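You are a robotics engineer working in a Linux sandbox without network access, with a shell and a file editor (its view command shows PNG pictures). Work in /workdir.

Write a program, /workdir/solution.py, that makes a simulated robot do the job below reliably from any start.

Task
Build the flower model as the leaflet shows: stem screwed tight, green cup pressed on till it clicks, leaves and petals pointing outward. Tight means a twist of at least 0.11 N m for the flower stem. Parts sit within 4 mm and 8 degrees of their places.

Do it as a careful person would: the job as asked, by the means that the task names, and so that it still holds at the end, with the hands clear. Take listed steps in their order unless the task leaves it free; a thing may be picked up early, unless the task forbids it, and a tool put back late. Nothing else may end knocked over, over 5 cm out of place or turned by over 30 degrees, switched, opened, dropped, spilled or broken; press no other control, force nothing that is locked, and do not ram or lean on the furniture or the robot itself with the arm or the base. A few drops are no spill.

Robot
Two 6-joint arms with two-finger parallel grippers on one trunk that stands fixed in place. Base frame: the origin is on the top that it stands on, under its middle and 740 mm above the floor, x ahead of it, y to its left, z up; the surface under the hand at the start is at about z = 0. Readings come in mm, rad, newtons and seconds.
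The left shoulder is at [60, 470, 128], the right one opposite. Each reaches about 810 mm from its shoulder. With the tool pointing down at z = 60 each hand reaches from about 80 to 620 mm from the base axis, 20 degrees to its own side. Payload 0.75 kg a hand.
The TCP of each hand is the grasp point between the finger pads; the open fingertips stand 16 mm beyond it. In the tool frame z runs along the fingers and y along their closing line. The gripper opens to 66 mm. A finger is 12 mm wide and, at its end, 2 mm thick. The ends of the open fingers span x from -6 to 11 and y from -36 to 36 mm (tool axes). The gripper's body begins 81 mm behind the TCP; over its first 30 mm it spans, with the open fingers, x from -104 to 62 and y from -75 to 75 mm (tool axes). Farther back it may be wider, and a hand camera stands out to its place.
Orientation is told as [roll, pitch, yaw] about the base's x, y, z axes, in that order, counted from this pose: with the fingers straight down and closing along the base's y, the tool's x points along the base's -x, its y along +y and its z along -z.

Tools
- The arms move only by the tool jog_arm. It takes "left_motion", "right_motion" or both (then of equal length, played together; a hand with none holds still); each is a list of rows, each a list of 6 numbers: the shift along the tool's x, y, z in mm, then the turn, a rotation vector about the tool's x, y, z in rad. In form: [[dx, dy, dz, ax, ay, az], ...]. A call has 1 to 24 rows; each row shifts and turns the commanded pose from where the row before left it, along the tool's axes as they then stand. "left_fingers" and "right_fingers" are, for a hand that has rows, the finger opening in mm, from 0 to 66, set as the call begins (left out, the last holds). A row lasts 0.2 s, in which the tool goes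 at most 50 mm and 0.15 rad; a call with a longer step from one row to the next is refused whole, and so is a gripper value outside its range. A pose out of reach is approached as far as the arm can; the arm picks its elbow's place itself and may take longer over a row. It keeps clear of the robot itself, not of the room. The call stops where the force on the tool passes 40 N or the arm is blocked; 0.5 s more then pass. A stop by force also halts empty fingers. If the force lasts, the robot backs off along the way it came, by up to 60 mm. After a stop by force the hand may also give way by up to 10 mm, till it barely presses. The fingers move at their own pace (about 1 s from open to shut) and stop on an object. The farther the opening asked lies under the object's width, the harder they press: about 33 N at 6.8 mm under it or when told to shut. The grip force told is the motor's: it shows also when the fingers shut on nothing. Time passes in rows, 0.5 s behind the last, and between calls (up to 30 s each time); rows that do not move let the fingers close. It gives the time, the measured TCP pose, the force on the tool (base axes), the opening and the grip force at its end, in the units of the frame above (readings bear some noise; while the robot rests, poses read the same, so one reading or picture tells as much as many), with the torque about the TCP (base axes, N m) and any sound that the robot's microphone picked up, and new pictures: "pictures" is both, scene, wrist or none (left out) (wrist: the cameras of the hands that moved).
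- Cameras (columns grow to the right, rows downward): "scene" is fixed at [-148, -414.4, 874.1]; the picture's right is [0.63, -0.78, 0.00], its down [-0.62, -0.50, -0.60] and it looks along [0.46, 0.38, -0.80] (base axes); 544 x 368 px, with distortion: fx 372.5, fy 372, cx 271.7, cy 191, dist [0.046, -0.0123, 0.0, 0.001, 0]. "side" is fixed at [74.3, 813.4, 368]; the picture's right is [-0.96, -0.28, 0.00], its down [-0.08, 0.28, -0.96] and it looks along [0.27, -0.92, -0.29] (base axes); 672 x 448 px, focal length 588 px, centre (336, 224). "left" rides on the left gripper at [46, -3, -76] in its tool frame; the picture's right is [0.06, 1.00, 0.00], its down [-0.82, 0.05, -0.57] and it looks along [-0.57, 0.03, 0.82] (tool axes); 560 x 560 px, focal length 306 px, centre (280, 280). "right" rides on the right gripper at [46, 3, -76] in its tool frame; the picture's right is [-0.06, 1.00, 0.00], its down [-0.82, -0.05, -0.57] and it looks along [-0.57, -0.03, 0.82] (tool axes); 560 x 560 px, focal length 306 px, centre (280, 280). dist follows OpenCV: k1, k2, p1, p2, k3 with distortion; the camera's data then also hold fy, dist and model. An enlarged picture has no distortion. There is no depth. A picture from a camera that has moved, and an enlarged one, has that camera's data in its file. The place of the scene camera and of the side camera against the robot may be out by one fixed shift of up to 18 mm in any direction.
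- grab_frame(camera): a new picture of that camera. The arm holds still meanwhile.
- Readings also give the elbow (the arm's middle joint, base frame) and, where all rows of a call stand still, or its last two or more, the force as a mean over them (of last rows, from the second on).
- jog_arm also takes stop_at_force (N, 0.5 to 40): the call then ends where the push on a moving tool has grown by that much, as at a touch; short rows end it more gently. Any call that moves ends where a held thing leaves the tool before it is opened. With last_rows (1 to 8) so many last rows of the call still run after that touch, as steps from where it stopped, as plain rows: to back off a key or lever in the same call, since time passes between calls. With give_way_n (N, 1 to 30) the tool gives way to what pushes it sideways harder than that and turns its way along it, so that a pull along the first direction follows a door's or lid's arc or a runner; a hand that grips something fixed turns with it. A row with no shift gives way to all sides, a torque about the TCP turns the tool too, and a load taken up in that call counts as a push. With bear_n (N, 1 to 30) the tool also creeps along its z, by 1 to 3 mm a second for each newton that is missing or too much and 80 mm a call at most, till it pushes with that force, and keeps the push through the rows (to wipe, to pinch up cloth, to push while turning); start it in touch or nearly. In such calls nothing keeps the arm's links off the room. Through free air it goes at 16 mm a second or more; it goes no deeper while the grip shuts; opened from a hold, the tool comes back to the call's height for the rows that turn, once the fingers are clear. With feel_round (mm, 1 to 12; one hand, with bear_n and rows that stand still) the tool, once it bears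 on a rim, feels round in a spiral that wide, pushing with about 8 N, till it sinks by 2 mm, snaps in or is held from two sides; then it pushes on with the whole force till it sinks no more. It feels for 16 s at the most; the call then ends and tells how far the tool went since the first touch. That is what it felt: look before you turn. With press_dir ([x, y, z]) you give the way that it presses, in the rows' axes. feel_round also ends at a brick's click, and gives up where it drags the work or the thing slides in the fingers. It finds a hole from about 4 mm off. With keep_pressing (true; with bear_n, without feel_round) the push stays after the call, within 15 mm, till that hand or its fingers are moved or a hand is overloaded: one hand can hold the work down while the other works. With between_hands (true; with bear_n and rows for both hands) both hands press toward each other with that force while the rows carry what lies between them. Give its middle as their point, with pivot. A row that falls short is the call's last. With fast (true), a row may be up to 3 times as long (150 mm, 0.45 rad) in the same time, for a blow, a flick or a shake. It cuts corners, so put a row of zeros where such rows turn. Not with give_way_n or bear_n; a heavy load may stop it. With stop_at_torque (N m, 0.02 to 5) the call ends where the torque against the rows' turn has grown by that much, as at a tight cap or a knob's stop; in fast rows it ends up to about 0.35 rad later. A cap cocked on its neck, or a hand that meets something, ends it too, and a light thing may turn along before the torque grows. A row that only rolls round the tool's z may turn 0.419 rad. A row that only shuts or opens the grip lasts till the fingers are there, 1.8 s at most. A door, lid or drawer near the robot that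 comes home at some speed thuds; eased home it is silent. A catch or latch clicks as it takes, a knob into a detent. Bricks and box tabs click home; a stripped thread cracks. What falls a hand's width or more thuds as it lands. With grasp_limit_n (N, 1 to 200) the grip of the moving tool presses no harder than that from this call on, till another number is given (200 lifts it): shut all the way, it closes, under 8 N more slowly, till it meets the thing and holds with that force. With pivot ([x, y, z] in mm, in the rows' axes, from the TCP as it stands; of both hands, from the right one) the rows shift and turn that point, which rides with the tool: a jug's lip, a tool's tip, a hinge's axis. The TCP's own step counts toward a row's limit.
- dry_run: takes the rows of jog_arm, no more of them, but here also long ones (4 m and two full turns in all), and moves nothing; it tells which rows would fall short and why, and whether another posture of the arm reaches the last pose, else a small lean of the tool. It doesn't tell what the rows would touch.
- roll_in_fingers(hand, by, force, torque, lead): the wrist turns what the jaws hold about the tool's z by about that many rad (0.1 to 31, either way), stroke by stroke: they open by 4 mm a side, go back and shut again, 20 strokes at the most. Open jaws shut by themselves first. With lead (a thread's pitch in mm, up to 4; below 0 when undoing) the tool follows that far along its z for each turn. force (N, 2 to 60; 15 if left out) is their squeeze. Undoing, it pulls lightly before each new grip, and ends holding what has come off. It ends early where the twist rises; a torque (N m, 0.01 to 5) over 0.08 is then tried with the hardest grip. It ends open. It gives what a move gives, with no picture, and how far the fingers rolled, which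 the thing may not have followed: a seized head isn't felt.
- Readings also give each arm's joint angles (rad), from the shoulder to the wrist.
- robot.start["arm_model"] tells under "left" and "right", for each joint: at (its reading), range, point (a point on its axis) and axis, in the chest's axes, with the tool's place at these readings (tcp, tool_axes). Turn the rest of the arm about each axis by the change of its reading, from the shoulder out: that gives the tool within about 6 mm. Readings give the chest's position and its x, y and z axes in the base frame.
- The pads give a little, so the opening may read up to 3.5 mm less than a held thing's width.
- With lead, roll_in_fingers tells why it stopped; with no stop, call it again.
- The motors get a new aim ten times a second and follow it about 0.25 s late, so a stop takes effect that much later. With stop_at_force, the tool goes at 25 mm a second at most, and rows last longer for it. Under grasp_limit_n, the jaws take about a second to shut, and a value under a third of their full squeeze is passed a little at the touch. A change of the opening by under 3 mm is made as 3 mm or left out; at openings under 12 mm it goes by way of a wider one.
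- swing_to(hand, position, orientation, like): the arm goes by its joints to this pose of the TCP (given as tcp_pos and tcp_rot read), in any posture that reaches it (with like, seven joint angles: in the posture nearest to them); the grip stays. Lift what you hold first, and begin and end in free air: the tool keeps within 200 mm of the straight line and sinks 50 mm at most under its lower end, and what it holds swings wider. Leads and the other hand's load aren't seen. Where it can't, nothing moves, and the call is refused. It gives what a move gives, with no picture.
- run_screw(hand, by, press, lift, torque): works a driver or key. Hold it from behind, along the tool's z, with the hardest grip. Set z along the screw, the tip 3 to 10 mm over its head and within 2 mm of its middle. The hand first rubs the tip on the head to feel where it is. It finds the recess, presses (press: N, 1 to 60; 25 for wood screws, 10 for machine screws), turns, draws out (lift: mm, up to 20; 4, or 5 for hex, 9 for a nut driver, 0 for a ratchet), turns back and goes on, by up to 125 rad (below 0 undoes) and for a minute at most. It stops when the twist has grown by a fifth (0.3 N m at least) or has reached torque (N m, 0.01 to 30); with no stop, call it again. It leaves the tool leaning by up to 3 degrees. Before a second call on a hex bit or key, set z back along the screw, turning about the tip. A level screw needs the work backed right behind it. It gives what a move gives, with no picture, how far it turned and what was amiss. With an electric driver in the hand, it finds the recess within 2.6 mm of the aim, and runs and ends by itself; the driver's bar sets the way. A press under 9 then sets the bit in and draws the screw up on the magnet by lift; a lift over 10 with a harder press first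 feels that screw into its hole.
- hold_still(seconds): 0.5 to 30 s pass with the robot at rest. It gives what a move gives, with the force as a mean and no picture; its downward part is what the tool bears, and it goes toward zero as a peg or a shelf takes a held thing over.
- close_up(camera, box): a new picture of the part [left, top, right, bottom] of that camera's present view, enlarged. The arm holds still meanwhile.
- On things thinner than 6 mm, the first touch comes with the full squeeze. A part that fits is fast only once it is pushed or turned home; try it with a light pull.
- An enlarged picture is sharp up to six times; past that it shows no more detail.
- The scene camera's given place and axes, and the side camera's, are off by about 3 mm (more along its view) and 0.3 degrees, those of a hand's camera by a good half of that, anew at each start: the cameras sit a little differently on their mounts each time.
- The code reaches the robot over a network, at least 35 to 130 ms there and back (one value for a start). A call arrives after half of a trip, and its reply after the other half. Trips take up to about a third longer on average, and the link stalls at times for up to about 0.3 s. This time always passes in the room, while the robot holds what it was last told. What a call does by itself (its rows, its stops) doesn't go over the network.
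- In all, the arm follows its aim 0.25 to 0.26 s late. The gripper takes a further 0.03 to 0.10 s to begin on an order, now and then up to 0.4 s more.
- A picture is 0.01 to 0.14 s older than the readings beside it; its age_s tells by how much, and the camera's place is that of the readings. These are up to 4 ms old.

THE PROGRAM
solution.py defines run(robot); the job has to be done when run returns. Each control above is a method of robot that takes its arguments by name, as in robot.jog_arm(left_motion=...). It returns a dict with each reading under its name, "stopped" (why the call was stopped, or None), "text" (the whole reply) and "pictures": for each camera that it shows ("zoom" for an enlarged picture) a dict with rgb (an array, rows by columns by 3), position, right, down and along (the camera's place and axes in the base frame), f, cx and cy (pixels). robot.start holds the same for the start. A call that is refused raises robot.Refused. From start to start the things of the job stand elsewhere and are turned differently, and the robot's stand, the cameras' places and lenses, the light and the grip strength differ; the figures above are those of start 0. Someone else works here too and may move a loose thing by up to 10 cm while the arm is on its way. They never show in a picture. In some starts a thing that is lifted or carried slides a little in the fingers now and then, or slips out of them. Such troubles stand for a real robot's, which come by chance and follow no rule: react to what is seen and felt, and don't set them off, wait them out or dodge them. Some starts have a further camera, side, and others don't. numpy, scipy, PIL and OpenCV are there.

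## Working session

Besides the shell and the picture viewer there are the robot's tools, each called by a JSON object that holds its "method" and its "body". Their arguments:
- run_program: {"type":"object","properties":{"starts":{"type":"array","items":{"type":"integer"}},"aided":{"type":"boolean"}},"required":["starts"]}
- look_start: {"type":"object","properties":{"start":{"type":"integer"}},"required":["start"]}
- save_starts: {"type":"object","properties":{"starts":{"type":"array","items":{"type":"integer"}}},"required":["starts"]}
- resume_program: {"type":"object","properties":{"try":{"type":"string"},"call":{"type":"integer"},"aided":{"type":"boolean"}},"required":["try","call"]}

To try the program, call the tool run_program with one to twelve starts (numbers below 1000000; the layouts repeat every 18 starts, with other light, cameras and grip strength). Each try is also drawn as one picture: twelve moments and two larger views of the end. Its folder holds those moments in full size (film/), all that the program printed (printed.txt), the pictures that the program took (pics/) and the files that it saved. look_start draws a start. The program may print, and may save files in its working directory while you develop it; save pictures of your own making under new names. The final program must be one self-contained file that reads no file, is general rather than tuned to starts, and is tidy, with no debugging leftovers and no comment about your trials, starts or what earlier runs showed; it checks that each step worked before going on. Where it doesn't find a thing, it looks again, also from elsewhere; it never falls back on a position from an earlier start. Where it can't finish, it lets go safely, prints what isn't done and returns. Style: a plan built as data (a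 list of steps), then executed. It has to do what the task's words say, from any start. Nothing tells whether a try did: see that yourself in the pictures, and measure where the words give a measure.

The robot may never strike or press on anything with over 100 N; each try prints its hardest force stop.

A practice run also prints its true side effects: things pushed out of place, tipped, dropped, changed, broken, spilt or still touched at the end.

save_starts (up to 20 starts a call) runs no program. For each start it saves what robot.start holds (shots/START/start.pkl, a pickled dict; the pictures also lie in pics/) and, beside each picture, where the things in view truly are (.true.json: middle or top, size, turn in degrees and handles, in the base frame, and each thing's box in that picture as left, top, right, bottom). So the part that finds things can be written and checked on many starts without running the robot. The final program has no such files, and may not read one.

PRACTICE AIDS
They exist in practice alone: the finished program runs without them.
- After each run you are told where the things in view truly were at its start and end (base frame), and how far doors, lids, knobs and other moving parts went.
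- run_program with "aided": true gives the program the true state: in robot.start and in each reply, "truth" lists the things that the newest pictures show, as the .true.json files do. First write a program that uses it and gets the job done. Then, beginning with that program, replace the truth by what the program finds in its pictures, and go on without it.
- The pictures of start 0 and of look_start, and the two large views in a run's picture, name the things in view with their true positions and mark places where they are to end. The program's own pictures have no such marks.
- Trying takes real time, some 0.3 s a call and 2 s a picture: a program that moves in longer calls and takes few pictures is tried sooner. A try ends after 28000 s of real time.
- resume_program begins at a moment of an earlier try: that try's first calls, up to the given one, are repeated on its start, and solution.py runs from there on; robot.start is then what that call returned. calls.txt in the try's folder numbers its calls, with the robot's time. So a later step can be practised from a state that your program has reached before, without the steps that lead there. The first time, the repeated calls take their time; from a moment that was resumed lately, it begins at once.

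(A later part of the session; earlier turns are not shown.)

```bash
cd /workdir && cat src/f_find.py src/g_room.py src/h_choose.py
```

```text
# ----------------------------------------------------------------------------
# Finding things: blobs of a paint are matched with silhouettes, and the best matches are fitted.
# ----------------------------------------------------------------------------
def resting_poses(kind, floor):
    """Poses over the origin, each with a flag that tells whether the thing stands upright in it."""
    for roll, pitch, height in kind.rests:
        upright = roll == 0 and pitch < 10
        period = kind.period if upright else 360
        for yaw in np.arange(0, period or 1, 15 if period != 72 else 9):
            T = turn(Z, yaw * DEG) @ turn(Y, pitch * DEG) @ turn(X, roll * DEG)
            yield shift(0, 0, floor + height - put(T, kind.shape.points)[:, 2].min()) @ T, upright


def matches(picture, evidence, centre, area, kind, floor):
    """Poses in which the kind's patch would explain the blob at centre, with a score for each."""
    depth = put(inv(picture.eye), picture.on_level(centre, floor + 25))[2]
    zoom = min(30 / kind.patch.radius, 1.5) * depth / picture.f
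    side, border = 80, 25
    corner = centre - (side / 2 + border) / zoom
    crop = cv2.warpAffine(evidence, np.c_[np.eye(2) * zoom, (0.5 - corner) * zoom - 0.5], (side + 2 * border,) * 2,
                          borderValue=0.5)
    found = []
    for T, upright in resting_poses(kind, floor):
        middle = put(T, kind.patch.middle)
        start = picture.on_level(centre, middle[2])
        inside = filled((picture.triangles(kind.patch, shift(start - middle) @ T)[0] - centre) * zoom + side / 2,
                        (side, side))
        if not 0.3 < area * zoom ** 2 / (inside.sum() + 1) < 15:
            continue
        ring = grown(inside, 4) & ~grown(inside, 1)
        template = (inside / max(inside.sum(), 1) - 0.6 * ring / max(ring.sum(), 1)).astype(np.float32)
        _, score, _, place = cv2.minMaxLoc(cv2.matchTemplate(crop, template, cv2.TM_CCORR))
        spot = picture.on_level(centre + (np.array(place) - border) / zoom, middle[2])
        found.append((score + 0.03 * upright, kind, shift(spot - middle) @ T, upright))
    return found


def identify(picture, candidates, others, sure):
    """The best fit among these matches, as a kind and a fit."""
    best, tried = None, []
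    candidates = sorted(candidates, key=lambda match: -match[0])
    for score, kind, T, upright in candidates:
        if score < max(0.42, candidates[0][0] - 0.22) or len(tried) == 14 or best and best[1].score > 0.85:
            break
        if any(kind is other and norm(gap_between(T, U)[3:]) < 20 * DEG for other, U in tried):
            continue
        tried.append((kind, T))
        tilt = math.hypot(0.03 if upright else 0.25, 0 if sure else 0.05)
        prior = belief(T, (12, 12, 5 if sure else 15), (tilt, tilt, 0.3), np.eye(4), kind.patch.middle)
        found = fit([picture], kind.bare if upright and kind is not PISTIL else kind.shape, T, 7, prior, others, 100)
        if found.seen >= 25 and (best is None or found.score > best[1].score):
            best = kind, found
    return best if best and best[1].score > 0.5 else None


def discover(picture, kinds, known, floor, sure=True):
    """Things of these kinds in the picture, apart from the known (shape, pose) pairs.
    floor gives the height of what lies under a point. sure: the camera's place is well known."""
    known, found = list(known), []
    for paint in dict.fromkeys(kind.paint for kind in kinds):
        painted, given_up = picture.mask(paint), np.zeros(picture.rgb.shape[:2], bool)
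        painted = ~grown(~grown(painted, picture.f / 300), picture.f / 300)
        fresh = True
        while fresh:
            fresh = False
            hidden = grown(picture.cover(picture.screens + known), picture.f / 100)
            evidence = np.where(hidden, 0.5, painted).astype(np.float32)
            count, labels, stats, centres = cv2.connectedComponentsWithStats((painted & ~hidden & ~given_up).astype(np.uint8))
            for k in 1 + np.argsort(-stats[1:, cv2.CC_STAT_AREA]):
                area, centre = stats[k, cv2.CC_STAT_AREA], centres[k] + 0.5
                place = picture.on_level(centre, 30)
                far = put(inv(picture.eye), place)[2]
                if not (-120 < place[0] < 680 and abs(place[1]) < 680 and norm(place - picture.eye[:3, 3]) < 640
                        and area * (far / picture.f) ** 2 > 60):
                    continue
                best = identify(picture, [match for kind in kinds if kind.paint == paint
                                          for match in matches(picture, evidence, centre, area, kind, floor(place))],
                                known, sure)
                if best:
                    found.append(best)
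                    known.append((best[0].shape, best[1].pose))
                    fresh = len(found) < 20
                    break
                given_up |= labels == k
    return found


# ----------------------------------------------------------------------------
# The table: what stands where, and how much room it leaves the hands.
# ----------------------------------------------------------------------------
class Setback(Exception):
    """A step did not go as planned."""


class Thing:
    """Its pose is counted from its host's (a hand or another thing), if it has one."""

    def __init__(self, kind, T):
        self.kind, self.local = kind, T
        self.host, self.seat, self.failures = None, None, 0

    @property
    def pose(self):
        return self.host.pose @ self.local if self.host else self.local

    @pose.setter
    def pose(self, T):
        self.local = inv(self.host.pose) @ T if self.host else T

    @property
    def middle(self):
        return put(self.pose, self.kind.shape.middle)

    @property
    def upright(self):
        return self.pose[2, 2] > math.cos(9 * DEG)

    def attach(self, host):
        T, self.host = self.pose, host
        self.pose = T


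@lru_cache(None)
def hand_hull(gap):
    """Corners, planes and the index of each convex piece's first plane."""
    pieces = list(finger_shape(gap).points.reshape(4, 10, 3)[::2, :8])
    for back, front, half, far, near in ((-30, 26, min(gap / 2 + 42, 75), -82, -60), (-24, 24, 75, -112, -81),
                                         (20, 64, 22, -125, -74), (-109, 30, 42, -160, -100),
                                         (-42, 42, 42, -230, -111)):
        pieces.append(np.array([[x, y, z] for x in (back, front) for y in (-half, half) for z in (far, near)]))
    planes = [np.unique(ConvexHull(piece).equations.round(4), axis=0) for piece in pieces]
    return np.vstack(pieces), np.vstack(planes), np.cumsum([0] + [len(p) for p in planes[:-1]])


# A view is counted from the left shoulder and mirrored for the right: bearing, distance, height, camera's way, lean.
HOME = (5, 300, 330, -90, -5)


def view_pose(arm, view):
    bearing, distance, height, way, lean = view
    side = np.sign(arm.shoulder[1])
    place = arm.shoulder * [1, 1, 0] + rot(Z * side * bearing * DEG) @ X * distance + Z * height
    return tool_pose(place, side * (bearing + way) * DEG, lean * DEG)


def fixtures(arms):
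    """Points on the camera's pole and on the arms' feet."""
    posts = [lathe([(50, 0), (50, 50), (30, 90), (40, 400)], "blank")]
    posts += [moved(shift(*arm.shoulder[:2], 0), lathe([(105, 0), (105, 22), (75, 25), (75, 175)], "blank"))
              for arm in arms]
    return Shape(*posts).cloud(15.0)


class Table:
    def __init__(self, arms):
        self.arms, self.things, self.fixtures = arms, [], fixtures(arms)

    def all(self, *kinds):
        return [thing for thing in self.things if thing.kind in kinds]

    def one(self, kind):
        return next(iter(self.all(kind)), None)

    def loose(self, *kinds):
        return [thing for thing in self.all(*kinds) if thing.seat is None and thing.host not in self.arms]

    def seated(self, *kinds):
        return [thing for thing in self.all(*kinds) if thing.seat is not None]

    def held(self, arm):
        return next((thing for thing in self.things if thing.host is arm), None)

    def shapes(self, *without):
        return [(thing.kind.shape, thing.pose) for thing in self.things
                if thing not in without and thing.kind not in (TRAY, BOARD)]

    def floor(self, points):
        """The height of the tray or the table under these points."""
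        tray = self.one(TRAY)
        if tray is None:
            return TRAY_TOP / 2
        return TRAY_TOP * np.all(np.abs(put(inv(tray.pose), points)[..., :2]) < TRAY_HALF + 8, axis=-1)


class Room:
    """The room that one arm has among all things but some, while the other is at home.
    Where those seem to lie under the floor, the floor is taken to be that much lower."""

    def __init__(self, table, arm, *without):
        self.table, self.arm = table, arm
        other = table.arms[1 - table.arms.index(arm)]
        self.points = np.vstack([put(thing.pose, thing.kind.cloud) for thing in table.things
                                 if thing not in without and thing.host is not arm]
                                + [table.fixtures, put(view_pose(other, HOME), hand_hull(66)[0])])
        self.tree = cKDTree(self.points)
        feet = [min(put(thing.pose, thing.kind.shape.points), key=lambda point: point[2]) for thing in without]
        self.sunk = max([0.0] + [table.floor(foot) - foot[2] for foot in feet])

    def hand(self, T, gap):
        corners, planes, firsts = hand_hull(round(gap))
        corners = put(T, corners)
        least = np.min(corners[:, 2] - self.table.floor(corners)) + self.sunk
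        near = self.points[self.tree.query_ball_point(put(T, [-15, 0, -105]), 175)]
        if len(near):
            heights = planes[:, :3] @ put(inv(T), near).T + planes[:, 3:]
            least = min(least, np.maximum.reduceat(heights, firsts).min())
        return least

    def part(self, kind, T):
        points = put(T, kind.cloud[::2])
        return min(self.tree.query(points, distance_upper_bound=40)[0].min() - 1.5,
                   np.min(points[:, 2] - self.table.floor(points)))

    def whole(self, q, gap):
        """The clearance of the forearm, the hand and what it holds."""
        elbow, wrist, _ = self.arm.frames(q)
        forearm = self.tree.query(np.linspace((elbow + wrist) / 2, wrist, 6), distance_upper_bound=90)[0].min() - 40
        T, held = self.arm.tool(q), self.table.held(self.arm)
        return min(forearm, self.hand(T, gap), self.part(held.kind, T @ held.local) if held else 99)

    def way_out(self, q, gap):
        """Small steps from these readings into the open, upward where that will do, and the clearance there."""
        arm, path, clear = self.arm, [q], self.whole(q, gap)
        while clear < OPEN and len(path) < 14:
            T, best = arm.tool(path[-1]), (clear, None, None)
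            for way in WAYS_OUT:
                q = arm.solve(shift(8 * way) @ T)
                if arm.room(q) > min(0.02, arm.room(path[-1])):
                    there = self.whole(q, gap)
                    best = max(best, (there + 1.5 * way[2], q, there), key=lambda option: option[0])
                if best[0] > clear + 6.5:
                    break
            if best[1] is None:
                break
            _, q, clear = best
            path.append(q)
        return path, clear

    def route(self, goal, gap):
        """A clear path of readings to the goal: straight if that will do, else over the top."""
        arm = self.arm
        if self.along([arm.q, goal], gap, 0) > max(min(OPEN, self.whole(arm.q, gap), self.whole(goal, gap)) - 1.5, 2):
            return [goal]
        (leave, first), (enter, last) = self.way_out(arm.q, gap), self.way_out(goal, gap)
        A, B, best = arm.tool(leave[-1]), arm.tool(enter[-1]), (3.0, None)
        for height, pull in ((0, 0), (110, 0), (160, 0), (210, 0), (260, 0), (310, 0), (260, 90), (340, 90)):
            ends = []
            for T in (A, B):
                inward = (arm.shoulder - T[:3, 3]) * [1, 1, 0]
                ends.append(shift(unit(inward) * min(pull, norm(inward) - 330) * (norm(inward) > 330)
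                                  + Z * max(0, height - T[2, 3])) @ T)
            rise, fall = (np.clip(arm.line(*pair, 40), LOWEST + 0.03, HIGHEST - 0.03)
                          for pair in ((A, ends[0]), (B, ends[1])))
            across = [*rise, *fall[::-1]] if height else []
            least = self.along([leave[-1], *across, enter[-1]], gap, best[0])
            best = max(best, (least, leave[1:] + across + enter[::-1]), key=lambda option: option[0])
            if best[0] > max(min(OPEN, first, last) - 3, 3):
                break
        if best[1] is None:
            raise Setback("there is no clear way for the arm")
        return best[1]

    def along(self, path, gap, floor):
        """The least clearance along a path; the search ends once it is under floor."""
        least = math.inf
        for last, q in zip(path, path[1:]):
            for between in np.linspace(last, q, int(np.abs((q - last) * SWEEPS).sum() / 20) + 2)[1:]:
                least = min(least, self.whole(between, gap))
                if least < floor:
                    return least
        return least

    def stance(self, options, slack=0.1, least=1.5):
        """The cheapest of (cost, tool pose, way out, finger gap, ...) options, with its full cost.
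        The joints keep slack rad from their limits, and the hand keeps least mm from all things."""
        rated, best = [], (math.inf, None)
        for option in options:
            cost, T, out = option[:3]
            cost += strain(self.arm, T, slack)
            if cost < math.inf:
                rated.append((cost + strain(self.arm, shift(out) @ T, slack - 0.06), option))
        for cost, option in sorted(rated, key=lambda pair: pair[0]):
            if cost >= best[0]:
                break
            _, T, out, gap = option[:4]
            for share in (0, 0.5, 1):
                clear = self.hand(shift(out * share) @ T, gap) if cost < best[0] else -99
                cost += math.inf if clear < least else (max(0, 9 + 6 * share - clear) / 7) ** 2
            if cost < best[0]:
                best = cost, option
        return best


def strain(arm, T, least):
    """What it costs to bring the joints so near their limits."""
    q = arm.solve(T)
    slack = arm.room(q)
    return math.inf if slack < least else (max(0, 0.35 - slack) / 0.25) ** 2 + 0.05 * q[3] ** 2 + 0.01 * q[5] ** 2


OPEN = 24.0
SWEEPS = np.array([500, 400, 300, 150, 200, 100])
WAYS_OUT = [Z] + [unit(rot(Z * k * math.pi / 4) @ X + up * Z) for up in (1, 0) for k in range(8)]


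# ----------------------------------------------------------------------------
# Choosing: which arm takes which part by which grip.
# ----------------------------------------------------------------------------
Handling = namedtuple("Handling", "cost arm thing grip tool opening")
APPROACH = 45.0


def takings(kind, T, grip):
    """Ways to bring open fingers to this grip on a part that lies at T."""
    for spin in kind.spins:
        tool = T @ spin @ grip.tool
        if tool[2, 2] < -0.3:
            for spare, cost in ((18, 0), (11, 0.8)):
                yield cost + tool[2, 1] ** 2, tool, -APPROACH * tool[:3, 2], grip.width + spare, spin


def seatings(kind, seat, grip):
    """Ways to seat a part that is held by this grip."""
    return [(0, seat @ spin @ grip.tool, Z * (kind.depth + 12), grip.width + 8, spin) for spin in kind.spins]


def choose(table, things, grips, onward):
    """The best handling of one of these things, or None. onward(room, grip) is the cost of what follows."""
    best = Handling(math.inf, *[None] * 5)
    for arm in table.arms:
        near = [(thing, Room(table, arm, thing)) for thing in things if norm(thing.middle - arm.shoulder) < 800]
        room = Room(table, arm, *things[:len(things) == 1])
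        for grip in sorted(grips, key=lambda each: each.cost):
            for thing, around in near:
                if grip.cost < best.cost:
                    cost, option = around.stance(takings(thing.kind, thing.pose, grip))
                    cost += grip.cost + 2 * thing.failures
                    if cost < best.cost:
                        cost += onward(room, grip)
                    if cost < best.cost:
                        best = Handling(cost, arm, thing, grip, option[1], option[3])
    return best if best.arm else None


def free_places(room, kind):
    """Poses in which a part could lie flat and clear of everything, in mixed order."""
    lying = turn(Y, kind.rests[0 if kind is CUP else 1][1] * DEG)
    lying = shift(-put(lying, kind.shape.middle) * [1, 1, 0] - Z * put(lying, kind.cloud)[:, 2].min()) @ lying
    for x, y, yaw in np.random.default_rng(0).uniform((60, -420, 0), (500, 420, 2 * math.pi), (8000, 3)):
        T = shift(x, y, 0) @ turn(Z, yaw) @ lying
        points = put(T, kind.cloud[::5])
        floor = room.table.floor(np.vstack([points + [8, 8, 0], points - [8, 8, 0]]))
        if not np.ptp(floor) and room.tree.query(points, distance_upper_bound=20)[0].min() > 18:
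            yield shift(0, 0, np.max(floor)) @ T


def lay_bys(table, thing, seat):
    """Places that the thing can be taken to its seat from: (cost, pose), cheapest first."""
    kind, places = thing.kind, []
    rooms = [Room(table, arm, thing) for arm in table.arms]
    endings = sorted(((grip.cost + room.stance(seatings(kind, seat, grip), 0.12)[0], room, grip)
                      for room in rooms for grip in kind.grips), key=lambda ending: ending[0])
    for T in free_places(rooms[0], kind):
        best = math.inf
        for cost, room, grip in endings:
            if cost < best and norm(T[:3, 3] - room.arm.shoulder) < 700:
                best = min(best, cost + room.stance(takings(kind, T, grip), 0.2)[0])
        if best < math.inf:
            places.append((best, T))
        if len(places) == (300 if kind.period else 40):
            break
    return sorted(places, key=lambda place: place[0])


def layings(kind, places, grip):
    """Ways to lay a part that is held by this grip at one of these places."""
    return [(cost + more, *option) for cost, T in places for more, *option in takings(kind, T, grip) if more < 0.1]


def seats(kind):
    """The kind's seats, in the frame of the base or, for what goes on it, of the cup."""
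    return {STEM: [shift(0, 0, STEM_FOOT)], LEAF: LEAF_SEATS,
            CUP: [shift(0, 0, CUP_TOP) @ turn(Z, 36 * DEG)], PETAL: PETAL_SEATS,
            PISTIL: [shift(0, 0, BOSS)], STAMEN: STAMEN_SEATS}[kind]


def host_of(kind):
    return BASE if kind in (STEM, LEAF, CUP) else CUP
```

```bash
cd /workdir && cat src/i_survey.py src/j_handle.py
```

```text
# ----------------------------------------------------------------------------
# Looking round: where the arms truly are, and where the things are.
# ----------------------------------------------------------------------------
VIEWS = (HOME, (-65, 330, 320, -90, 10), (-55, 340, 320, 0, 5), (-25, 330, 330, 70, 0), (-85, 280, 330, 100, -10))
FURTHER_VIEWS = ((-60, 400, 250, 0, 10), (-20, 380, 250, 0, 5), (-45, 300, 260, 160, -15), (-100, 330, 280, -60, 0),
                 (20, 330, 280, 90, 0), (-75, 420, 260, -90, 0), (-35, 420, 260, 90, 0))
CLOSE_LOOKS = ((0, 15), (90, 0), (-90, 0), (160, -20), (0, -5))
PARTS = (STEM, LEAF, CUP, PETAL, PISTIL, STAMEN)


def gaze(arm, point, distance, way, lean):
    """A pose from which the hand's camera sees the point just over the fingers."""
    outward = unit((point - arm.shoulder) * [1, 1, 0])
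    T = tool_pose([0, 0, 0], heading(outward) + way * DEG, lean * DEG)
    eye = T @ arm.mount
    T[:3, 3] = point - eye[:3, :3] @ unit([0, -0.42, 1]) * distance - eye[:3, 3]
    return next((U for back in range(0, 90, 10) for U in [shift(-outward * back) @ T]
                 if arm.room(arm.solve(U)) > 0.05), None)


def nearest_turn(kind, T, like):
    """The pose that looks the same as T and is turned most like the other."""
    return max((T @ spin for spin in kind.spins), key=lambda U: np.sum(U[:3, :3] * like[:3, :3]))


class Scout:
    def __init__(self, robot):
        self.arms = [Arm(robot, side) for side in ("left", "right")]
        self.table, self.bearings = Table(self.arms), Bearings(self.arms)

    def go(self, arm, T, fingers=None):
        """Take the arm to T through free air, with the other arm at home."""
        for each, goal, gap in [(other, view_pose(other, HOME), None) for other in self.arms
                                if other is not arm] + [(arm, T, fingers)]:
            if each is not arm and norm(each.pose[:3, 3] - goal[:3, 3]) < 60:
                continue
            q = each.solve(goal)
            if each.room(q) < -0.05:
                raise Setback("a place is out of reach")
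            path = Room(self.table, each).route(np.clip(q, LOWEST, HIGHEST), max(each.gap, gap or 0))
            if not each.follow(path, gap):
                raise Setback(f"the {each.side} arm was stopped: {each.reply['stopped']}")

    def try_going(self, arm, T):
        try:
            if T is not None:
                self.go(arm, T)
            return T is not None
        except Setback:
            return False

    def spot(self, arm, thing, slack=5.0, picture=None):
        """Fit a thing, which may be out by slack mm, in an enlarged picture. Gives the fit, or None."""
        kind, T = thing.kind, thing.pose
        level = kind is BASE or thing.upright
        shape = kind.bare if level and (kind is not PISTIL or thing.seat is not None) else kind.shape
        picture = picture or arm.look(put(T, shape.points), 7 + slack)
        others, tilt = self.table.shapes(thing), (0.15 * slack + (1.5 if level else 8)) * DEG
        prior = belief(T, (slack + 2, slack + 2, slack), (tilt, tilt, 8 * DEG), np.eye(4), shape.middle)
        best = fit([picture], shape, T, slack, prior, others)
        for angle in range(0, 360, 60):
            if best.score > 0.65:
                break
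            start = shift(rot(Z * angle * DEG) @ X * 1.5 * slack) @ T
            best = max(best, fit([picture], shape, start, slack, prior, others), key=lambda found: found.score)
        return best if best.score > 0.5 and best.seen >= 25 else None

    def sight(self, arm, thing, slack=5.0, picture=None):
        """Look at a thing and note where it is. The base and the cup also show how the arm's readings err."""
        found = self.spot(arm, thing, slack, picture)
        if found and thing in self.bearings.marks:
            self.bearings.sight(arm, thing, found)
        elif found:
            thing.pose = found.pose
        return found is not None

    def landmarks(self, arm, picture):
        """Look for the base and the cup while the arm's readings are still rough."""
        for kind, found in discover(picture, [BASE, CUP], [], lambda place: TRAY_TOP, False):
            if found.score < 0.6 or found.pose[2, 2] < 0.97:
                continue
            thing, seen = self.table.one(kind), Thing(kind, found.pose)
            found = self.spot(arm, seen, 8)
            if not found:
                continue
            if thing is None:
                height = TRAY_TOP + (BASE_THICK if kind is BASE else CUP_FOOT)
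                thing = Thing(kind, shift(*found.pose[:2, 3], height) @ turn(Z, heading(found.pose[:3, 0])))
                self.table.things.append(thing)
                self.bearings.mark(thing, (40, 40, 0.3), np.array([0.15, 0.15, 6]) * DEG)
            self.bearings.sight(arm, thing, found._replace(pose=nearest_turn(kind, found.pose, thing.pose)))
            return

    def get_bearings(self):
        """Learn the cameras' and the arms' errors from the base and the cup, seen from several sides."""
        for arm in self.arms:
            arm.follow([arm.solve(view_pose(arm, HOME))], 66)
        for arm in self.arms:
            for k, view in enumerate(VIEWS[1:] + FURTHER_VIEWS):
                if k >= 2 and self.table.one(BASE) and arm.errors.any():
                    break
                self.go(arm, view_pose(arm, view))
                data = arm.robot.grab_frame(camera=arm.side)["pictures"][arm.side]
                if k == 0:
                    arm.learn_camera(data)
                self.landmarks(arm, arm.picture(data))
            for thing in list(self.bearings.marks):
                for way, lean in CLOSE_LOOKS[:5 if thing.kind is BASE else 3]:
                    if (norm(thing.middle - arm.shoulder) < (700 if thing.kind is BASE else 620)
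                            and self.try_going(arm, gaze(arm, thing.pose[:3, 3], 270, way, lean))):
                        self.sight(arm, thing, 12)
        if not self.table.one(BASE):
            raise Setback("the base is nowhere to be seen")

    def scan(self, arm):
        """Take a wide picture: forget the loose things that have gone, and add those that are new."""
        picture, table, known = arm.look(), self.table, []
        for thing in table.all(BASE, *PARTS):
            shape, T = thing.kind.shape, thing.pose
            if thing.host is not arm and picture.inside(picture.pixels(thing.middle), -60):
                found = fit([picture], thing.kind.bare, T, 7, belief(T, 6, 2 * DEG, about=shape.middle),
                            table.shapes(thing), 60)
                if found.score > 0.45:
                    T = found.pose
                elif (thing in table.loose(*PARTS) and found.score < 0.25 and self.in_sight(picture, thing)
                      and not self.sight(arm, thing, 8)):
                    self.forget(thing)
                    continue
            known.append((shape, T))
        for kind, found in discover(picture, self.missing(), known, table.floor):
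            thing = Thing(kind, found.pose)
            twin = any(norm(other.middle - thing.middle) < 18 for other in table.all(kind))
            if kind in self.missing() and not twin:
                found = self.spot(arm, thing)
                if found and found.score > 0.62:
                    thing.pose = found.pose
                    table.things.append(thing)
        return picture

    def in_sight(self, picture, thing):
        """Whether the picture would show most of the thing."""
        whole = outline(picture, thing.kind.bare, thing.pose, None, 60)
        screen = joined([picture.triangles(*item) for item in picture.screens + self.table.shapes(thing)])
        shown = outline(picture, thing.kind.bare, thing.pose, screen, 60)
        return bool(shown and picture.inside(picture.pixels(thing.middle), 30) and len(shown.uv) > 0.6 * len(whole.uv)
                    and norm(thing.middle - picture.eye[:3, 3]) < 480)

    def forget(self, thing):
        self.table.things.remove(thing)
        self.bearings.unmark(thing)

    def missing(self):
        return [kind for kind in PARTS if len(self.table.all(kind)) < kind.count]

    def find_furniture(self, kind, pictures, starts):
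        best = None
        for T in starts:
            prior = belief(T, (60, 60, 0.5), np.array([0.1, 0.1, 5]) * DEG)
            found = fit(pictures, kind.shape, T, 30, prior, self.table.shapes(), 120, finest=4)
            if best is None or found.score > best.score:
                best = found
            if best.score > 0.6:
                break
        if best.score > 0.25:
            self.table.things.append(Thing(kind, best.pose))

    def survey(self):
        pictures = []
        for arm in self.arms[::-1]:
            for view in VIEWS[1:] + VIEWS[:1]:
                if self.try_going(arm, view_pose(arm, view)):
                    pictures.append(self.scan(arm))
        x, y, _ = self.table.one(BASE).middle
        self.find_furniture(TRAY, pictures, [shift(x + dx, y + dy, TRAY_TOP) for dy in (60, 20, 100, -20, -60)
                                             for dx in (30, 75, -15)])
        x = (self.table.one(TRAY) or self.table.one(BASE)).middle[0]
        self.find_furniture(BOARD, pictures, [shift(x + dx, dy, 0) for dx in (200, 245)
                                              for dy in (0, 50, -50, 100, -100, 150, -150)])

    def look_again(self):
        for arm in self.arms:
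            for view in VIEWS[1:]:
                if self.try_going(arm, view_pose(arm, view)):
                    self.scan(arm)

    def find_again(self, thing):
        """The base, or the cup on it, is not where it was: look round for it."""
        kind, last = thing.kind, thing.pose
        floor = last[2, 3] + kind.shape.points[:, 2].min()
        for way, lean in CLOSE_LOOKS:
            for arm in sorted(self.arms, key=lambda each: self.table.held(each) is not None):
                if not self.try_going(arm, gaze(arm, last[:3, 3], 340, way, lean)):
                    continue
                for _, found in discover(arm.look(), [kind], [], lambda place: floor):
                    T = nearest_turn(kind, found.pose, last)
                    thing.pose = shift(*T[:2, 3], last[2, 3]) @ turn(Z, heading(T[:3, 0]))
                    self.bearings.loosen(thing, (10, 10, 0.3), np.array([0.15, 0.15, 5]) * DEG)
                    if self.sight(arm, thing, 8):
                        return
                    thing.pose = last

    def search(self, kind, near=None):
        """Look for a loose part of this kind: round a place first, then everywhere."""
        looks = []
        if near is not None:
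            arm = min(self.arms, key=lambda each: norm(each.shoulder - near))
            looks += [(arm, gaze(arm, near * [1, 1, 0], 330, way, lean)) for way, lean in CLOSE_LOOKS[:4]]
        side = near if near is not None else Y * (1 if kind is PETAL else -1)
        looks += [(arm, view_pose(arm, view)) for views in (VIEWS, FURTHER_VIEWS)
                  for arm in sorted(self.arms, key=lambda each: norm(each.shoulder - side)) for view in views]
        for arm, T in looks:
            if kind not in self.missing():
                break
            if self.try_going(arm, T):
                self.scan(arm)


# ----------------------------------------------------------------------------
# Taking parts up and laying them down.
# ----------------------------------------------------------------------------
SLIDES = [(0, (0, 0)), (0, (0, 6)), (12, (0, 0)), (-12, (0, 0)), (0, (5, 3)), (0, (-5, 3)), (12, (0, 6)), (-12, (0, 6)),
          (25, (0, 3)), (-25, (0, 3)), (0, (0, 12)), (40, (0, 3)), (-40, (0, 3))]


def centred(kind, local):
    """How a part that lay so between the open fingers sits in them once they have shut."""
    pad = put(inv(local), TIPS - 5 * Z)
    axis = local[:3, 1] if kind.period == 360 else local[:3, 2]
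    goal = Y * np.sign(axis[1]) if kind.period == 360 else axis * [1, 0, 1]
    pad = pad * [1, 0, 1] if kind.period == 360 else pad * Z
    at = put(local, pad)
    return shift(at * [1, 0, 1]) @ pose(swing(axis, goal)) @ shift(-at) @ local


def squashed(thing):
    """The shape of a held part: leaves and petals are soft, and narrow along the fingers' closing line."""
    shape, across = thing.kind.shape, thing.local[1]
    if thing.kind not in (LEAF, PETAL):
        return shape
    points = shape.points - (1 - SOFT) * np.outer(shape.points @ across[:3] + across[3], across[:3])
    return Shape((points, shape.faces, shape.paint))


class Handler(Scout):
    def steer(self, arm, T, step=20.0, **options):
        """A straight move. Where something is in the way, the arm goes back."""
        start = arm.pose
        if not arm.move(T, step, **options):
            raise Setback(f"the {arm.side} arm was stopped: {arm.reply['stopped']}")
        if arm.reply[arm.side + "_ft_force"][2] > 18:
            arm.move(start, step)
            raise Setback(f"something is in the {arm.side} hand's way")

    def grip_of(self, arm):
        """The grip in which the arm has its part."""
        thing = self.table.held(arm)
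        return Grip(inv(thing.local), thing.kind.grips[0].width, 0.0)

    def holds(self, arm):
        return self.grip_of(arm).width - 5.5 < arm.gap < self.grip_of(arm).width + 6

    def line_up(self, plan):
        """Bring the open fingers round the part, looking at it on the way."""
        arm, thing, tool, opening = plan.arm, plan.thing, plan.tool, plan.opening
        self.go(arm, tool @ shift(0, 0, -APPROACH), opening)
        self.scan(arm)
        back = APPROACH
        for _ in range(6):
            if thing not in self.table.things or not self.sight(arm, thing, 6 if back == APPROACH else 3):
                self.lose(thing, thing.middle)
                raise Setback(f"the {thing.kind.name} is not where it was")
            options = list(takings(thing.kind, thing.pose, plan.grip))
            turned = [norm(gap_between(tool, option[1])[3:]) for option in options]
            _, option = Room(self.table, arm, thing).stance(
                [option for option, angle in zip(options, turned) if angle < min(turned) + 1e-6], 0.05, 0)
            if option is None:
                raise Setback(f"the {thing.kind.name} cannot be taken as planned")
            change = gap_between(tool @ shift(TIPS), option[1] @ shift(TIPS))
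            tool, opening = option[1], option[3]
            if norm(change[:3]) > 12 or norm(change[3:]) > 12 * DEG:
                back = APPROACH
                self.go(arm, tool @ shift(0, 0, -back), opening)
            elif back == APPROACH:
                self.steer(arm, tool @ shift(0, 0, -back), fingers=opening)
                back = 18.0
                self.steer(arm, tool @ shift(0, 0, -back), 10)
            else:
                arm.settle(tool @ shift(0, 0, -back), 1.2, 1)
                self.steer(arm, tool, 5)
                arm.settle(tool, 0.8, 2)
                return
        raise Setback(f"the {thing.kind.name} is hard to make out")

    def take(self, plan):
        arm, thing = plan.arm, plan.thing
        thing.failures += 1
        self.line_up(plan)
        local = inv(arm.pose) @ thing.pose
        arm.fingers(0, grasp_limit_n=200)
        thing.host, thing.local = arm, centred(thing.kind, local)
        tr("TAKE", thing.kind.name, arm.side, "cost %.1f" % plan.cost, "lean %.0f" % (math.acos(-arm.pose[2, 2]) / DEG), "off", (gap_between(plan.grip.tool, inv(local)) * [1, 1, 1, 57, 57, 57]).round(1) if thing.kind.period == 360 else local[:3, 3].round(1), "gap", arm.gap)
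        self.bearings.unmark(thing)
        if not self.holds(arm):
            self.let_go(arm, plan.opening, -APPROACH * arm.pose[:3, 2])
            raise Setback(f"the fingers missed the {thing.kind.name}")
        in_holder = thing.upright and thing.kind not in (STEM, CUP)
        self.steer(arm, shift(0, 0, 5 + in_holder * thing.kind.depth) @ arm.pose, 5)
        thing.failures = 0

    def examine(self, arm):
        """See whether the held part has slid in the fingers, and if so, how it sits now."""
        thing = self.table.held(arm)
        if not self.holds(arm):
            raise Setback(f"the {thing.kind.name} has slipped out")
        shape, T, pad = squashed(thing), thing.pose, shift(TIPS - 5 * Z)
        picture, pivot = arm.look(put(T, shape.points), 10), (inv(thing.local) @ pad)[:3, 3]
        best = fit([picture], shape, T, 1.5, belief(T, 0.25, 0.5 * DEG, arm.pose, pivot))
        for k in (0.75, 0.9, 1) if thing.kind in (PISTIL, STAMEN) else ():
            f = _fit([picture], Shape((shape.points - (1 - k) * np.outer(shape.points @ thing.local[1, :3] + thing.local[1, 3], thing.local[1, :3]), shape.faces, shape.paint)), T, 1.5, belief(T, 0.25, 0.5 * DEG, arm.pose, pivot))
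            tr("    k", k, "gap", arm.gap, round(f.score, 2), f.seen, (gap_between(T, f.pose) * [1, 1, 1, 57, 57, 57]).round(1))
        enough, prior = min(best.score + 0.15, 0.75), belief(T, (2, 0.4, 2), np.array([1, 8, 1]) * DEG, arm.pose, pivot)
        for angle, slide in SLIDES:
            if best.score > 0.75:
                break
            start = arm.pose @ pad @ shift(slide[0], 0, slide[1]) @ turn(Y, angle * DEG) @ inv(pad) @ thing.local
            found = fit([picture], shape, start, 4, prior)
            if found.score > max(best.score, enough) and found.seen >= 20:
                best = found
        if best.score > 0.45:
            thing.pose = best.pose

    def let_go(self, arm, opening, way):
        thing = self.table.held(arm)
        if thing:
            thing.attach(None)
        arm.fingers(opening)
        self.steer(arm, shift(way) @ arm.pose, 8)

    def lose(self, thing, near):
        """The thing is not where it was thought to be: look for it."""
        if thing in self.table.things:
            self.forget(thing)
        self.search(thing.kind, near)

    def lay_down(self, arm, places):
        """Lay the held part at the best of these (cost, pose) places, and look where it has come to rest."""
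        thing = self.table.held(arm)
        for looked in (False, True):
            _, option = Room(self.table, arm).stance(layings(thing.kind, places, self.grip_of(arm)), 0.06)
            if option is None:
                raise Setback(f"there is no place to lay the {thing.kind.name}")
            _, tool, out, opening, _ = option
            self.go(arm, shift(0, 0, 24) @ tool)
            if not looked:
                self.examine(arm)
        self.steer(arm, shift(0, 0, 6) @ tool, 8)
        self.steer(arm, tool, 3)
        self.let_go(arm, opening, out)
        thing.failures = 0
        if not self.sight(arm, thing, 8):
            self.lose(thing, thing.middle)

    def make_ready(self, kind, seat):
        """A plan to take up a part of this kind so that it can be seated. If need be, one is first laid down anew."""
        table = self.table
        for _ in range(4):
            if not table.loose(kind):
                self.search(kind)
            things = [thing for thing in table.loose(kind) if norm(thing.pose[:3, 3] - seat[:3, 3]) < 20]
            things = things or table.loose(kind)
            if not things:
                raise Setback(f"no {kind.name} is to be seen")
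            direct = choose(table, things, kind.grips, lambda room, grip: room.stance(seatings(kind, seat, grip))[0])
            if direct and direct.cost < 5:
                return direct
            places = lay_bys(table, things[0], seat)
            relay = choose(table, things, kind.all_grips, lambda room, grip: room.stance(layings(kind, places, grip))[0])
            if direct and (not relay or direct.cost < relay.cost + 2):
                return direct
            if not relay:
                break
            self.take(relay)
            self.lay_down(relay.arm, places)
        raise Setback(f"no {kind.name} can be taken to its seat")
```

```bash
cd /workdir && cat src/k_build.py src/l_plan.py dev/hook.py dev/last.sh
```

```text
# ----------------------------------------------------------------------------
# Building.
# ----------------------------------------------------------------------------
POKES = [np.zeros(2)] + [radius * np.array([math.cos(a), math.sin(a)]) for radius, count in ((2.0, 6), (4.0, 12))
                         for a in np.arange(count) * 2 * math.pi / count]
PUSHES = {STEM: (), CUP: (8, 13, 18, 23, 28, 32, 36)}
TIGHT = 0.19


class Builder(Handler):
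    def look_round(self):
        if not self.table.one(BASE):
            self.get_bearings()
        self.survey()

    def doubt(self, arm, T, host, point):
        """How uncertain a point of the host would be after a look from T."""
        lens = arm.robot.start["pictures"][arm.side]
        held = self.table.held(arm)
        picture = Picture(lens, T @ arm.mount)
        screens = [(finger_shape(arm.gap), T), *self.table.shapes(host, held)]
        screens += [(held.kind.shape, T @ held.local)] if held else []
        line = outline(picture, host.kind.bare, host.pose, joined([picture.triangles(*s) for s in screens]), 80)
        if line is None or len(line.uv) < 25:
            return math.inf
        J = edge_rows(picture, host.pose, line.points, line.normals)[1]
        H = belief(host.pose, (6, 6, 2), np.array([1, 1, 5]) * DEG) + J.T @ J * 0.1
        A = np.c_[np.eye(3), np.cross(np.eye(3), point).T]
        return math.sqrt(np.trace(A @ np.linalg.solve(H, A.T)))

    def view_host(self, arm, host, point, tool):
        """Look at the host from near this pose, past the fingers and what they hold."""
        room, views = Room(self.table, arm), []
        ahead, aside = unit(np.cross(tool[:3, 1], -Z)), tool[:3, 1]
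        offsets = [x * ahead + y * aside + z * Z for x in (0, -45, -90, -140, 50) for z in (0, 30, 70, 120)
                   for y in (0, 55, -55, 100, -100, 150, -150, 200, -200)]
        for offset in sorted(offsets, key=norm):
            q, cost = arm.solve(shift(offset) @ tool), norm(offset) / 120
            if len(views) >= 2 and cost > min(view[0] for view in views):
                break
            if arm.room(q) > 0.03 and room.whole(q, arm.gap) > (14 if offset.any() else 3):
                cost += self.doubt(arm, shift(offset) @ tool, host, point)
                views += [(cost, offset)] if cost < math.inf else []
        for cost, offset in sorted(views, key=lambda view: view[0])[:2]:
            tr("view", round(cost, 2), offset.round())
            self.go(arm, shift(offset) @ tool)
            self.bearings.loosen(host, (2, 2, 0.3), np.array([0.15, 0.15, 1.5]) * DEG)
            if self.sight(arm, host):
                return
        self.find_again(host)
        raise Setback(f"the {host.kind.name} is not where it was")

    def next_seat(self, kind):
        """The free seat that is farthest from the parts."""
        host, taken = self.table.one(host_of(kind)), [thing.seat for thing in self.table.seated(kind)]
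        shoulder = self.arms[kind is not PETAL].shoulder
        return host, max((k for k in range(kind.count) if k not in taken),
                         key=lambda k: norm((host.pose @ seats(kind)[k])[:3, 3] - shoulder))

    def seating(self, arm, kind, seat, grip):
        """The tool's pose over the seat, and the part's turn on it."""
        _, option = Room(self.table, arm).stance(seatings(kind, seat, grip), 0.04, -1)
        if option is None:
            raise Setback(f"the {kind.name} sits wrongly in the fingers")
        return shift(option[2]) @ option[1], option[4]

    def fit_parts(self, kind, count):
        while len(self.table.seated(kind)) < count:
            self.fit_part(kind)

    def fit_part(self, kind):
        """Take a part, unless a hand has one already, and seat it."""
        host, number = self.next_seat(kind)
        seat = seats(kind)[number]
        over = lambda arm, grip: self.seating(arm, kind, host.pose @ seat, grip)
        for arm in self.arms:
            thing = self.table.held(arm)
            if thing and (thing.failures > 1 or thing.kind is not kind or not Room(self.table, arm).stance(
                    seatings(kind, host.pose @ seat, self.grip_of(arm)), 0.04, -1)[1]):
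                self.lay_down(arm, lay_bys(self.table, thing, host.pose @ seat))
        arm, seen = next(filter(self.table.held, self.arms), None), False
        if arm is None:
            plan = self.make_ready(kind, host.pose @ seat)
            arm, seen = plan.arm, kind is CUP
            if seen:  # once it is in the hand, the cup hides the base
                self.view_host(arm, host, seat[:3, 3], over(arm, plan.grip)[0])
            self.take(plan)
        thing = self.table.held(arm)
        if not seen:
            self.view_host(arm, host, seat[:3, 3], over(arm, self.grip_of(arm))[0])
        self.go(arm, over(arm, self.grip_of(arm))[0])
        self.examine(arm)
        tool, spin = over(arm, self.grip_of(arm))
        self.go(arm, tool)
        thing.failures += 1
        self.insert(arm, host.pose @ seat @ spin)
        self.release(arm, host, number, seat @ spin)

    def insert(self, arm, seat):
        """Feel for the hole with the held part's tip, and push the part home."""
        thing = self.table.held(arm)
        kind, depth, tip = thing.kind, thing.kind.depth, Z * thing.kind.shape.points[:, 2].min()
        tool = lambda xy, z: seat @ shift(*xy, z) @ inv(thing.local)
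        place = lambda: put(inv(seat) @ thing.pose, tip) - tip

        def lower(xy, z, force=0.0):
            if not arm.move(tool(xy, z), 2, free=False, push=arm.bend(-Z * force, put(thing.local, tip))):
                raise Setback(f"the {kind.name} met something: {arm.reply['stopped']}")
            tr("   lower", round(z, 1), force, place().round(1), arm.reply[arm.side + "_ft_force"], arm.gap, arm.reply.get("sound", ""))
            return place()[2]

        for xy in POKES:
            for _ in range(3):
                for z in (8, 5, 2.5):
                    self.steer(arm, tool(xy, depth + z), 3)
                tr("over", xy.round(1), place().round(1))
                if norm(place()[:2] - xy) < 0.8:
                    break
            z, last = place()[2], math.inf
            while -3 < z < last - 1.5:
                xy = place()[:2] if depth - 7 < z < depth - 3 else xy
                z, last = lower(xy, z - 4.5), z
            if z < depth - 4:
                break
        else:
            self.steer(arm, tool(xy, depth + 12), 4)
            raise Setback(f"the {kind.name} does not find its hole")
        xy = place()[:2]
        for force in PUSHES.get(kind, (8, 13, 18)):
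            z = lower(xy, max(z - 1, -2), force)
            if "click" in arm.reply["text"] or kind is not CUP and z < 1.5:
                break
        arm.move(arm.pose, free=False)

    def release(self, arm, host, number, seat):
        """Let go of a part that is in its seat, and see that it stays there."""
        thing, room = self.table.held(arm), Room(self.table, arm)
        kind, width = thing.kind, thing.kind.grips[0].width
        opening = next((width + spare for spare in (18, 13) if min(
            room.hand(shift(0, 0, z) @ arm.pose, width + spare) for z in (8, 20, 35)) > 5), width + 8)
        self.let_go(arm, opening, Z * 35)
        thing.host, thing.local, thing.seat = host, seat, number
        self.check_seat(arm, thing)
        if kind is CUP:
            thing.attach(None)
            host.attach(thing)
            self.bearings.unmark(host)
            self.bearings.mark(thing, (1.5, 1.5, 1), np.array([0.5, 0.5, 1]) * DEG)

    def check_seat(self, arm, thing):
        """Look at a seated part. If it is not as it should be, it counts as loose again."""
        kind, found = thing.kind, self.spot(arm, thing, 3)
        if found:
            miss = gap_between(thing.pose, found.pose) * [1, 1, 1, 1, 1, bool(kind.period)]
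            tr("SEATED", kind.name, (miss * [1, 1, 1, 57, 57, 57]).round(1), round(found.score, 2))
            if norm(miss[:2]) < 4 and miss[2] < (8 if kind is STEM else 3.5) and norm(miss[3:]) < 8 * DEG:
                thing.pose = thing.pose if kind is STEM else found.pose
                return
        thing.attach(None)
        thing.seat = None
        if found:
            thing.pose = found.pose
        else:
            self.lose(thing, thing.middle)
        raise Setback(f"the {kind.name} is not in its seat")

    def screw(self):
        """Turn the stem stroke by stroke in a light grip, which slips once it is down; then tighten it."""
        self.fit_parts(STEM, 1)
        base, stem = self.table.one(BASE), self.table.one(STEM)
        arm = min(self.arms, key=lambda each: norm(each.shoulder - base.middle))
        at = lambda roll, z=85: tool_pose(base.pose[:3, 3] + z * Z, heading(base.middle - arm.shoulder) - roll)

        def twist_to(roll):
            if not arm.follow([arm.solve(at(roll, 84.5))], push=arm.bend(-Z * 2, np.zeros(3))):
                raise Setback(f"the turn was stopped: {arm.reply['stopped']}")
            tr("   twist", round(roll, 2), arm.reply[arm.side + "_moment"][2], arm.reply[arm.side + "_grasp_force"], arm.gap)
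            return abs(arm.reply[arm.side + "_moment"][2])

        self.go(arm, at(-2.2, 150), 34)
        self.view_host(arm, base, 85 * Z, at(-2.2, 150))
        self.go(arm, at(-2.2, 150))
        self.steer(arm, at(-2.2), 10)
        twist = 0.0
        try:
            for _ in range(14):
                arm.follow([arm.solve(at(-2.2))])
                arm.settle(at(-2.2), 0.7)
                arm.fingers(0, grasp_limit_n=15)
                roll = next((roll for roll in np.linspace(-2.2, 2.0, 5)[1:] if twist_to(roll) > 0.11), None)
                for force in (15, 18, 21, 25, 29, 34) if roll is not None else ():
                    arm.jog([[0] * 6] * 2, 0, grasp_limit_n=force)
                    roll += 0.12
                    twist = twist_to(roll)
                    if not 0.11 < twist < TIGHT:
                        break
                if twist >= TIGHT:
                    break
                arm.fingers(34)
        finally:
            arm.fingers(34)
            self.steer(arm, shift(0, 0, 65) @ arm.pose, 12)
        found = self.spot(arm, stem, 3)
        tr("SCREWED", twist, found and show(inv(base.pose) @ found.pose))
        if twist < TIGHT or not found or (inv(base.pose) @ found.pose)[2, 3] > 3:
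            raise Setback("the stem is not tight")

    def recover(self, setbacks):
        """Take stock after a setback."""
        stopped = any(arm.reply.get("stopped") for arm in self.arms)
        for arm in self.arms:
            thing = self.table.held(arm)
            if thing and not self.holds(arm):
                arm.fingers(34)
                self.lose(thing, thing.middle)
                stopped = False
        if stopped or setbacks % 3 == 0:
            self.look_again()

    def inspect(self):
        pass

    def withdraw(self):
        """Lay down what the hands hold, and take them clear."""
        for arm in self.arms:
            thing = self.table.held(arm)
            if thing and self.holds(arm):
                places = [(0, T) for T, _ in zip(free_places(Room(self.table, arm), thing.kind), range(200))]
                self.lay_down(arm, places)
            self.go(arm, view_pose(arm, HOME), 66)


# ----------------------------------------------------------------------------
# The plan, in the leaflet's order.
# ----------------------------------------------------------------------------
Step = namedtuple("Step", "name action arguments", defaults=[()])
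PLAN = [
    Step("find the base and the parts", Builder.look_round),
    Step("stand the stem on the base", Builder.fit_parts, (STEM, 1)),
    Step("screw the stem tight", Builder.screw),
    *(Step(f"put in leaf {k}", Builder.fit_parts, (LEAF, k)) for k in (1, 2)),
    Step("press the cup on", Builder.fit_parts, (CUP, 1)),
    *(Step(f"put in petal {k}", Builder.fit_parts, (PETAL, k)) for k in range(1, 6)),
    Step("put in the pistil", Builder.fit_parts, (PISTIL, 1)),
    *(Step(f"put in stamen {k}", Builder.fit_parts, (STAMEN, k)) for k in range(1, 6)),
    Step("check the flower", Builder.inspect),
]
ATTEMPTS = 8


def carry_out(builder, step):
    """Tells whether the step could be done."""
    for setbacks in range(ATTEMPTS):
        try:
            if setbacks:
                builder.recover(setbacks)
            step.action(builder, *step.arguments)
            dump(builder, step.name)
            return True
        except (Setback, builder.arms[0].robot.Refused) as trouble:
            print(f"{step.name}: {trouble}")
            tr("SETBACK", trouble)
            dump(builder, "setback")
    return False


def run(robot):
    builder = Builder(robot)
    undone = list(PLAN)
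    while undone and carry_out(builder, undone[0]):
        undone.pop(0)
    if not carry_out(builder, Step("take the hands clear", Builder.withdraw)):
        undone.append(Step("take the hands clear", None))
    print("Not done: " + "; ".join(step.name for step in undone) if undone else "The flower is built.")
"""dev hooks: trace of fits with overlays, state saving"""
exec(open('/workdir/dev/env.py').read())
import io
_fit=fit;TR=open('trace.txt','w');RB=[None];LAST=[None]
KN={id(getattr(k,a)):k.name for k in(TRAY,BOARD,BASE,CUP,STEM,LEAF,PETAL,PISTIL,STAMEN) for a in('shape','bare')}
def tr(*a): print(RB[0].n if RB[0] else 0,*a,file=TR,flush=True)
def fit(pictures,shape,T,*a,**k):
    f=_fit(pictures,shape,T,*a,**k);c=sys._getframe(1).f_code.co_name
    if c not in('identify','scan'):
        n=RB[0].n;nm=KN.get(id(shape),'held');key=(n,nm)
        if LAST[0] is None or LAST[0][0]!=key or f.score>LAST[0][1]:
            LAST[0]=(key,f.score);d=gap_between(T,f.pose)
            tr(' fit',c,nm,'%.2f'%f.score,f.seen,f.pose[:3,3].round(1),'tilt %.1f'%(math.acos(min(1,f.pose[2,2]))/DEG),'d',d[:3].round(1),(d[3:]/DEG).round(1))
            if len(pictures)==1: cv2.imwrite(f'o{n:04d}_{nm}.jpg',overlay(pictures[0],[(shape,f.pose)]))
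    return f
CL=('Arm','Thing','Table','Bearings','Scout','Builder')
def dump(b,name=None):
    R=RB[0];ids={};out=[]
    def enc(o):
        if isinstance(o,Kind): return ('K',o.name)
        if isinstance(o,Logged): return ('R',)
        if type(o).__name__ in CL:
            if id(o) not in ids:
                ids[id(o)]=len(out);out.append(None);out[ids[id(o)]]=(type(o).__name__,{k:enc(v) for k,v in o.__dict__.items() if k!='reply'})
            return ('O',ids[id(o)])
        if isinstance(o,list): return ('L',[enc(x) for x in o])
        return ('V',o)
    enc(b);st={**R.start,'pictures':{k:{**v,'rgb':v['rgb']} for k,v in R.start['pictures'].items() if k in('left','right')}}
    if not os.path.exists('start.pkl'): pickle.dump(st,open('start.pkl','wb'))
    pickle.dump((R.n,out),open(f'state{R.n:04d}.pkl','wb'));tr('STATE',name)
def load(run,n,robot=None):
    st=pickle.load(open(f'/workdir/runs/{run}/start.pkl','rb'));n,out=pickle.load(open(f'/workdir/runs/{run}/state{n:04d}.pkl','rb'))
    R=None
    if robot: R=RB[0]=Logged(robot,st);R.n=n
    objs=[object.__new__(globals()['Builder' if c=='Scout' and 'Builder' in globals() else c]) for c,_ in out]
    KK={k.name:k for k in(TRAY,BOARD,BASE,*PARTS)}
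    def dec(e): return KK[e[1]] if e[0]=='K' else R if e[0]=='R' else objs[e[1]] if e[0]=='O' else [dec(x) for x in e[1]] if e[0]=='L' else e[1]
    for o,(c,d) in zip(objs,out): o.__dict__.update({k:dec(v) for k,v in d.items()})
    if robot:
        for a in objs[0].arms: a.read(robot.start)
    return objs[0]
MID={'petal':[40,0,13],'leaf':[44,0,20.5],'stamen':[0,0,21],'pistil':[0,0,25],'stem':[0,0,58.5],'cup':[0,0,-11],'base':[0,0,-6]}
def check(b,st):
    th={}
    for f in glob.glob(f'/workdir/shots/{st%18}/pics/*.true.json'):
        for t in json.load(open(f))['things']: th[(t['name'],tuple(t['centre']))]=t
    s=''
    for t in b.table.things:
        k=t.kind
        if k.name not in MID: s+=f' {k.name}{t.pose[:2,3].round()}/{heading(t.pose[:3,0])/DEG:.1f}';continue
        p=put(t.pose,MID[k.name]);c=min((x for x in th.values() if k.name in x['name']),key=lambda x:norm(p-x['centre']))
        s+=f" {k.name[:4]}({','.join('%.0f'%x for x in p-c['centre'])}"+(f" t{math.acos(min(1,t.pose[2,2]))/DEG-c['tilt']:.0f} y{wrap(heading(t.pose[:3,0])/DEG-c['yaw'],360):.0f}" if k in(PETAL,LEAF) else '')+')'
    return s+' missing '+str([k.name for k in b.missing()])
def startno(): return int(os.getcwd().split('start')[-1])
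def guarded(b,f):
    try: f()
    except Exception:
        dump(b,'crash');raise
_run=run
def go_on(robot,run,n,first,last=99,attempts=3):
    global ATTEMPTS
    ATTEMPTS=attempts;b=load(run,n,robot);names=[s.name for s in PLAN];k=[i for i,x in enumerate(names) if first in x][0]
    def f():
        for s in PLAN[k:k+last]:
            if not carry_out(b,s): break
    guarded(b,f);return b
def whole(robot,attempts=4):
    global ATTEMPTS
    ATTEMPTS=attempts;RB[0]=Logged(robot);_run(RB[0])
#!/bin/bash
# last.sh [lines] [run]
R=${2:-$(ls -d /workdir/runs/* | tail -1)}; echo $R
cut -c1-150 $R/trace.txt | awk '!/    k / || (/ k (0.75|0.9|1) /)' | tail -${1:-60}; grep -v '| *$' $R/calls.log | grep '|' | sed 's/ {.*gap [0-9. ]*|//' | cut -c1-250 | tail -12
```

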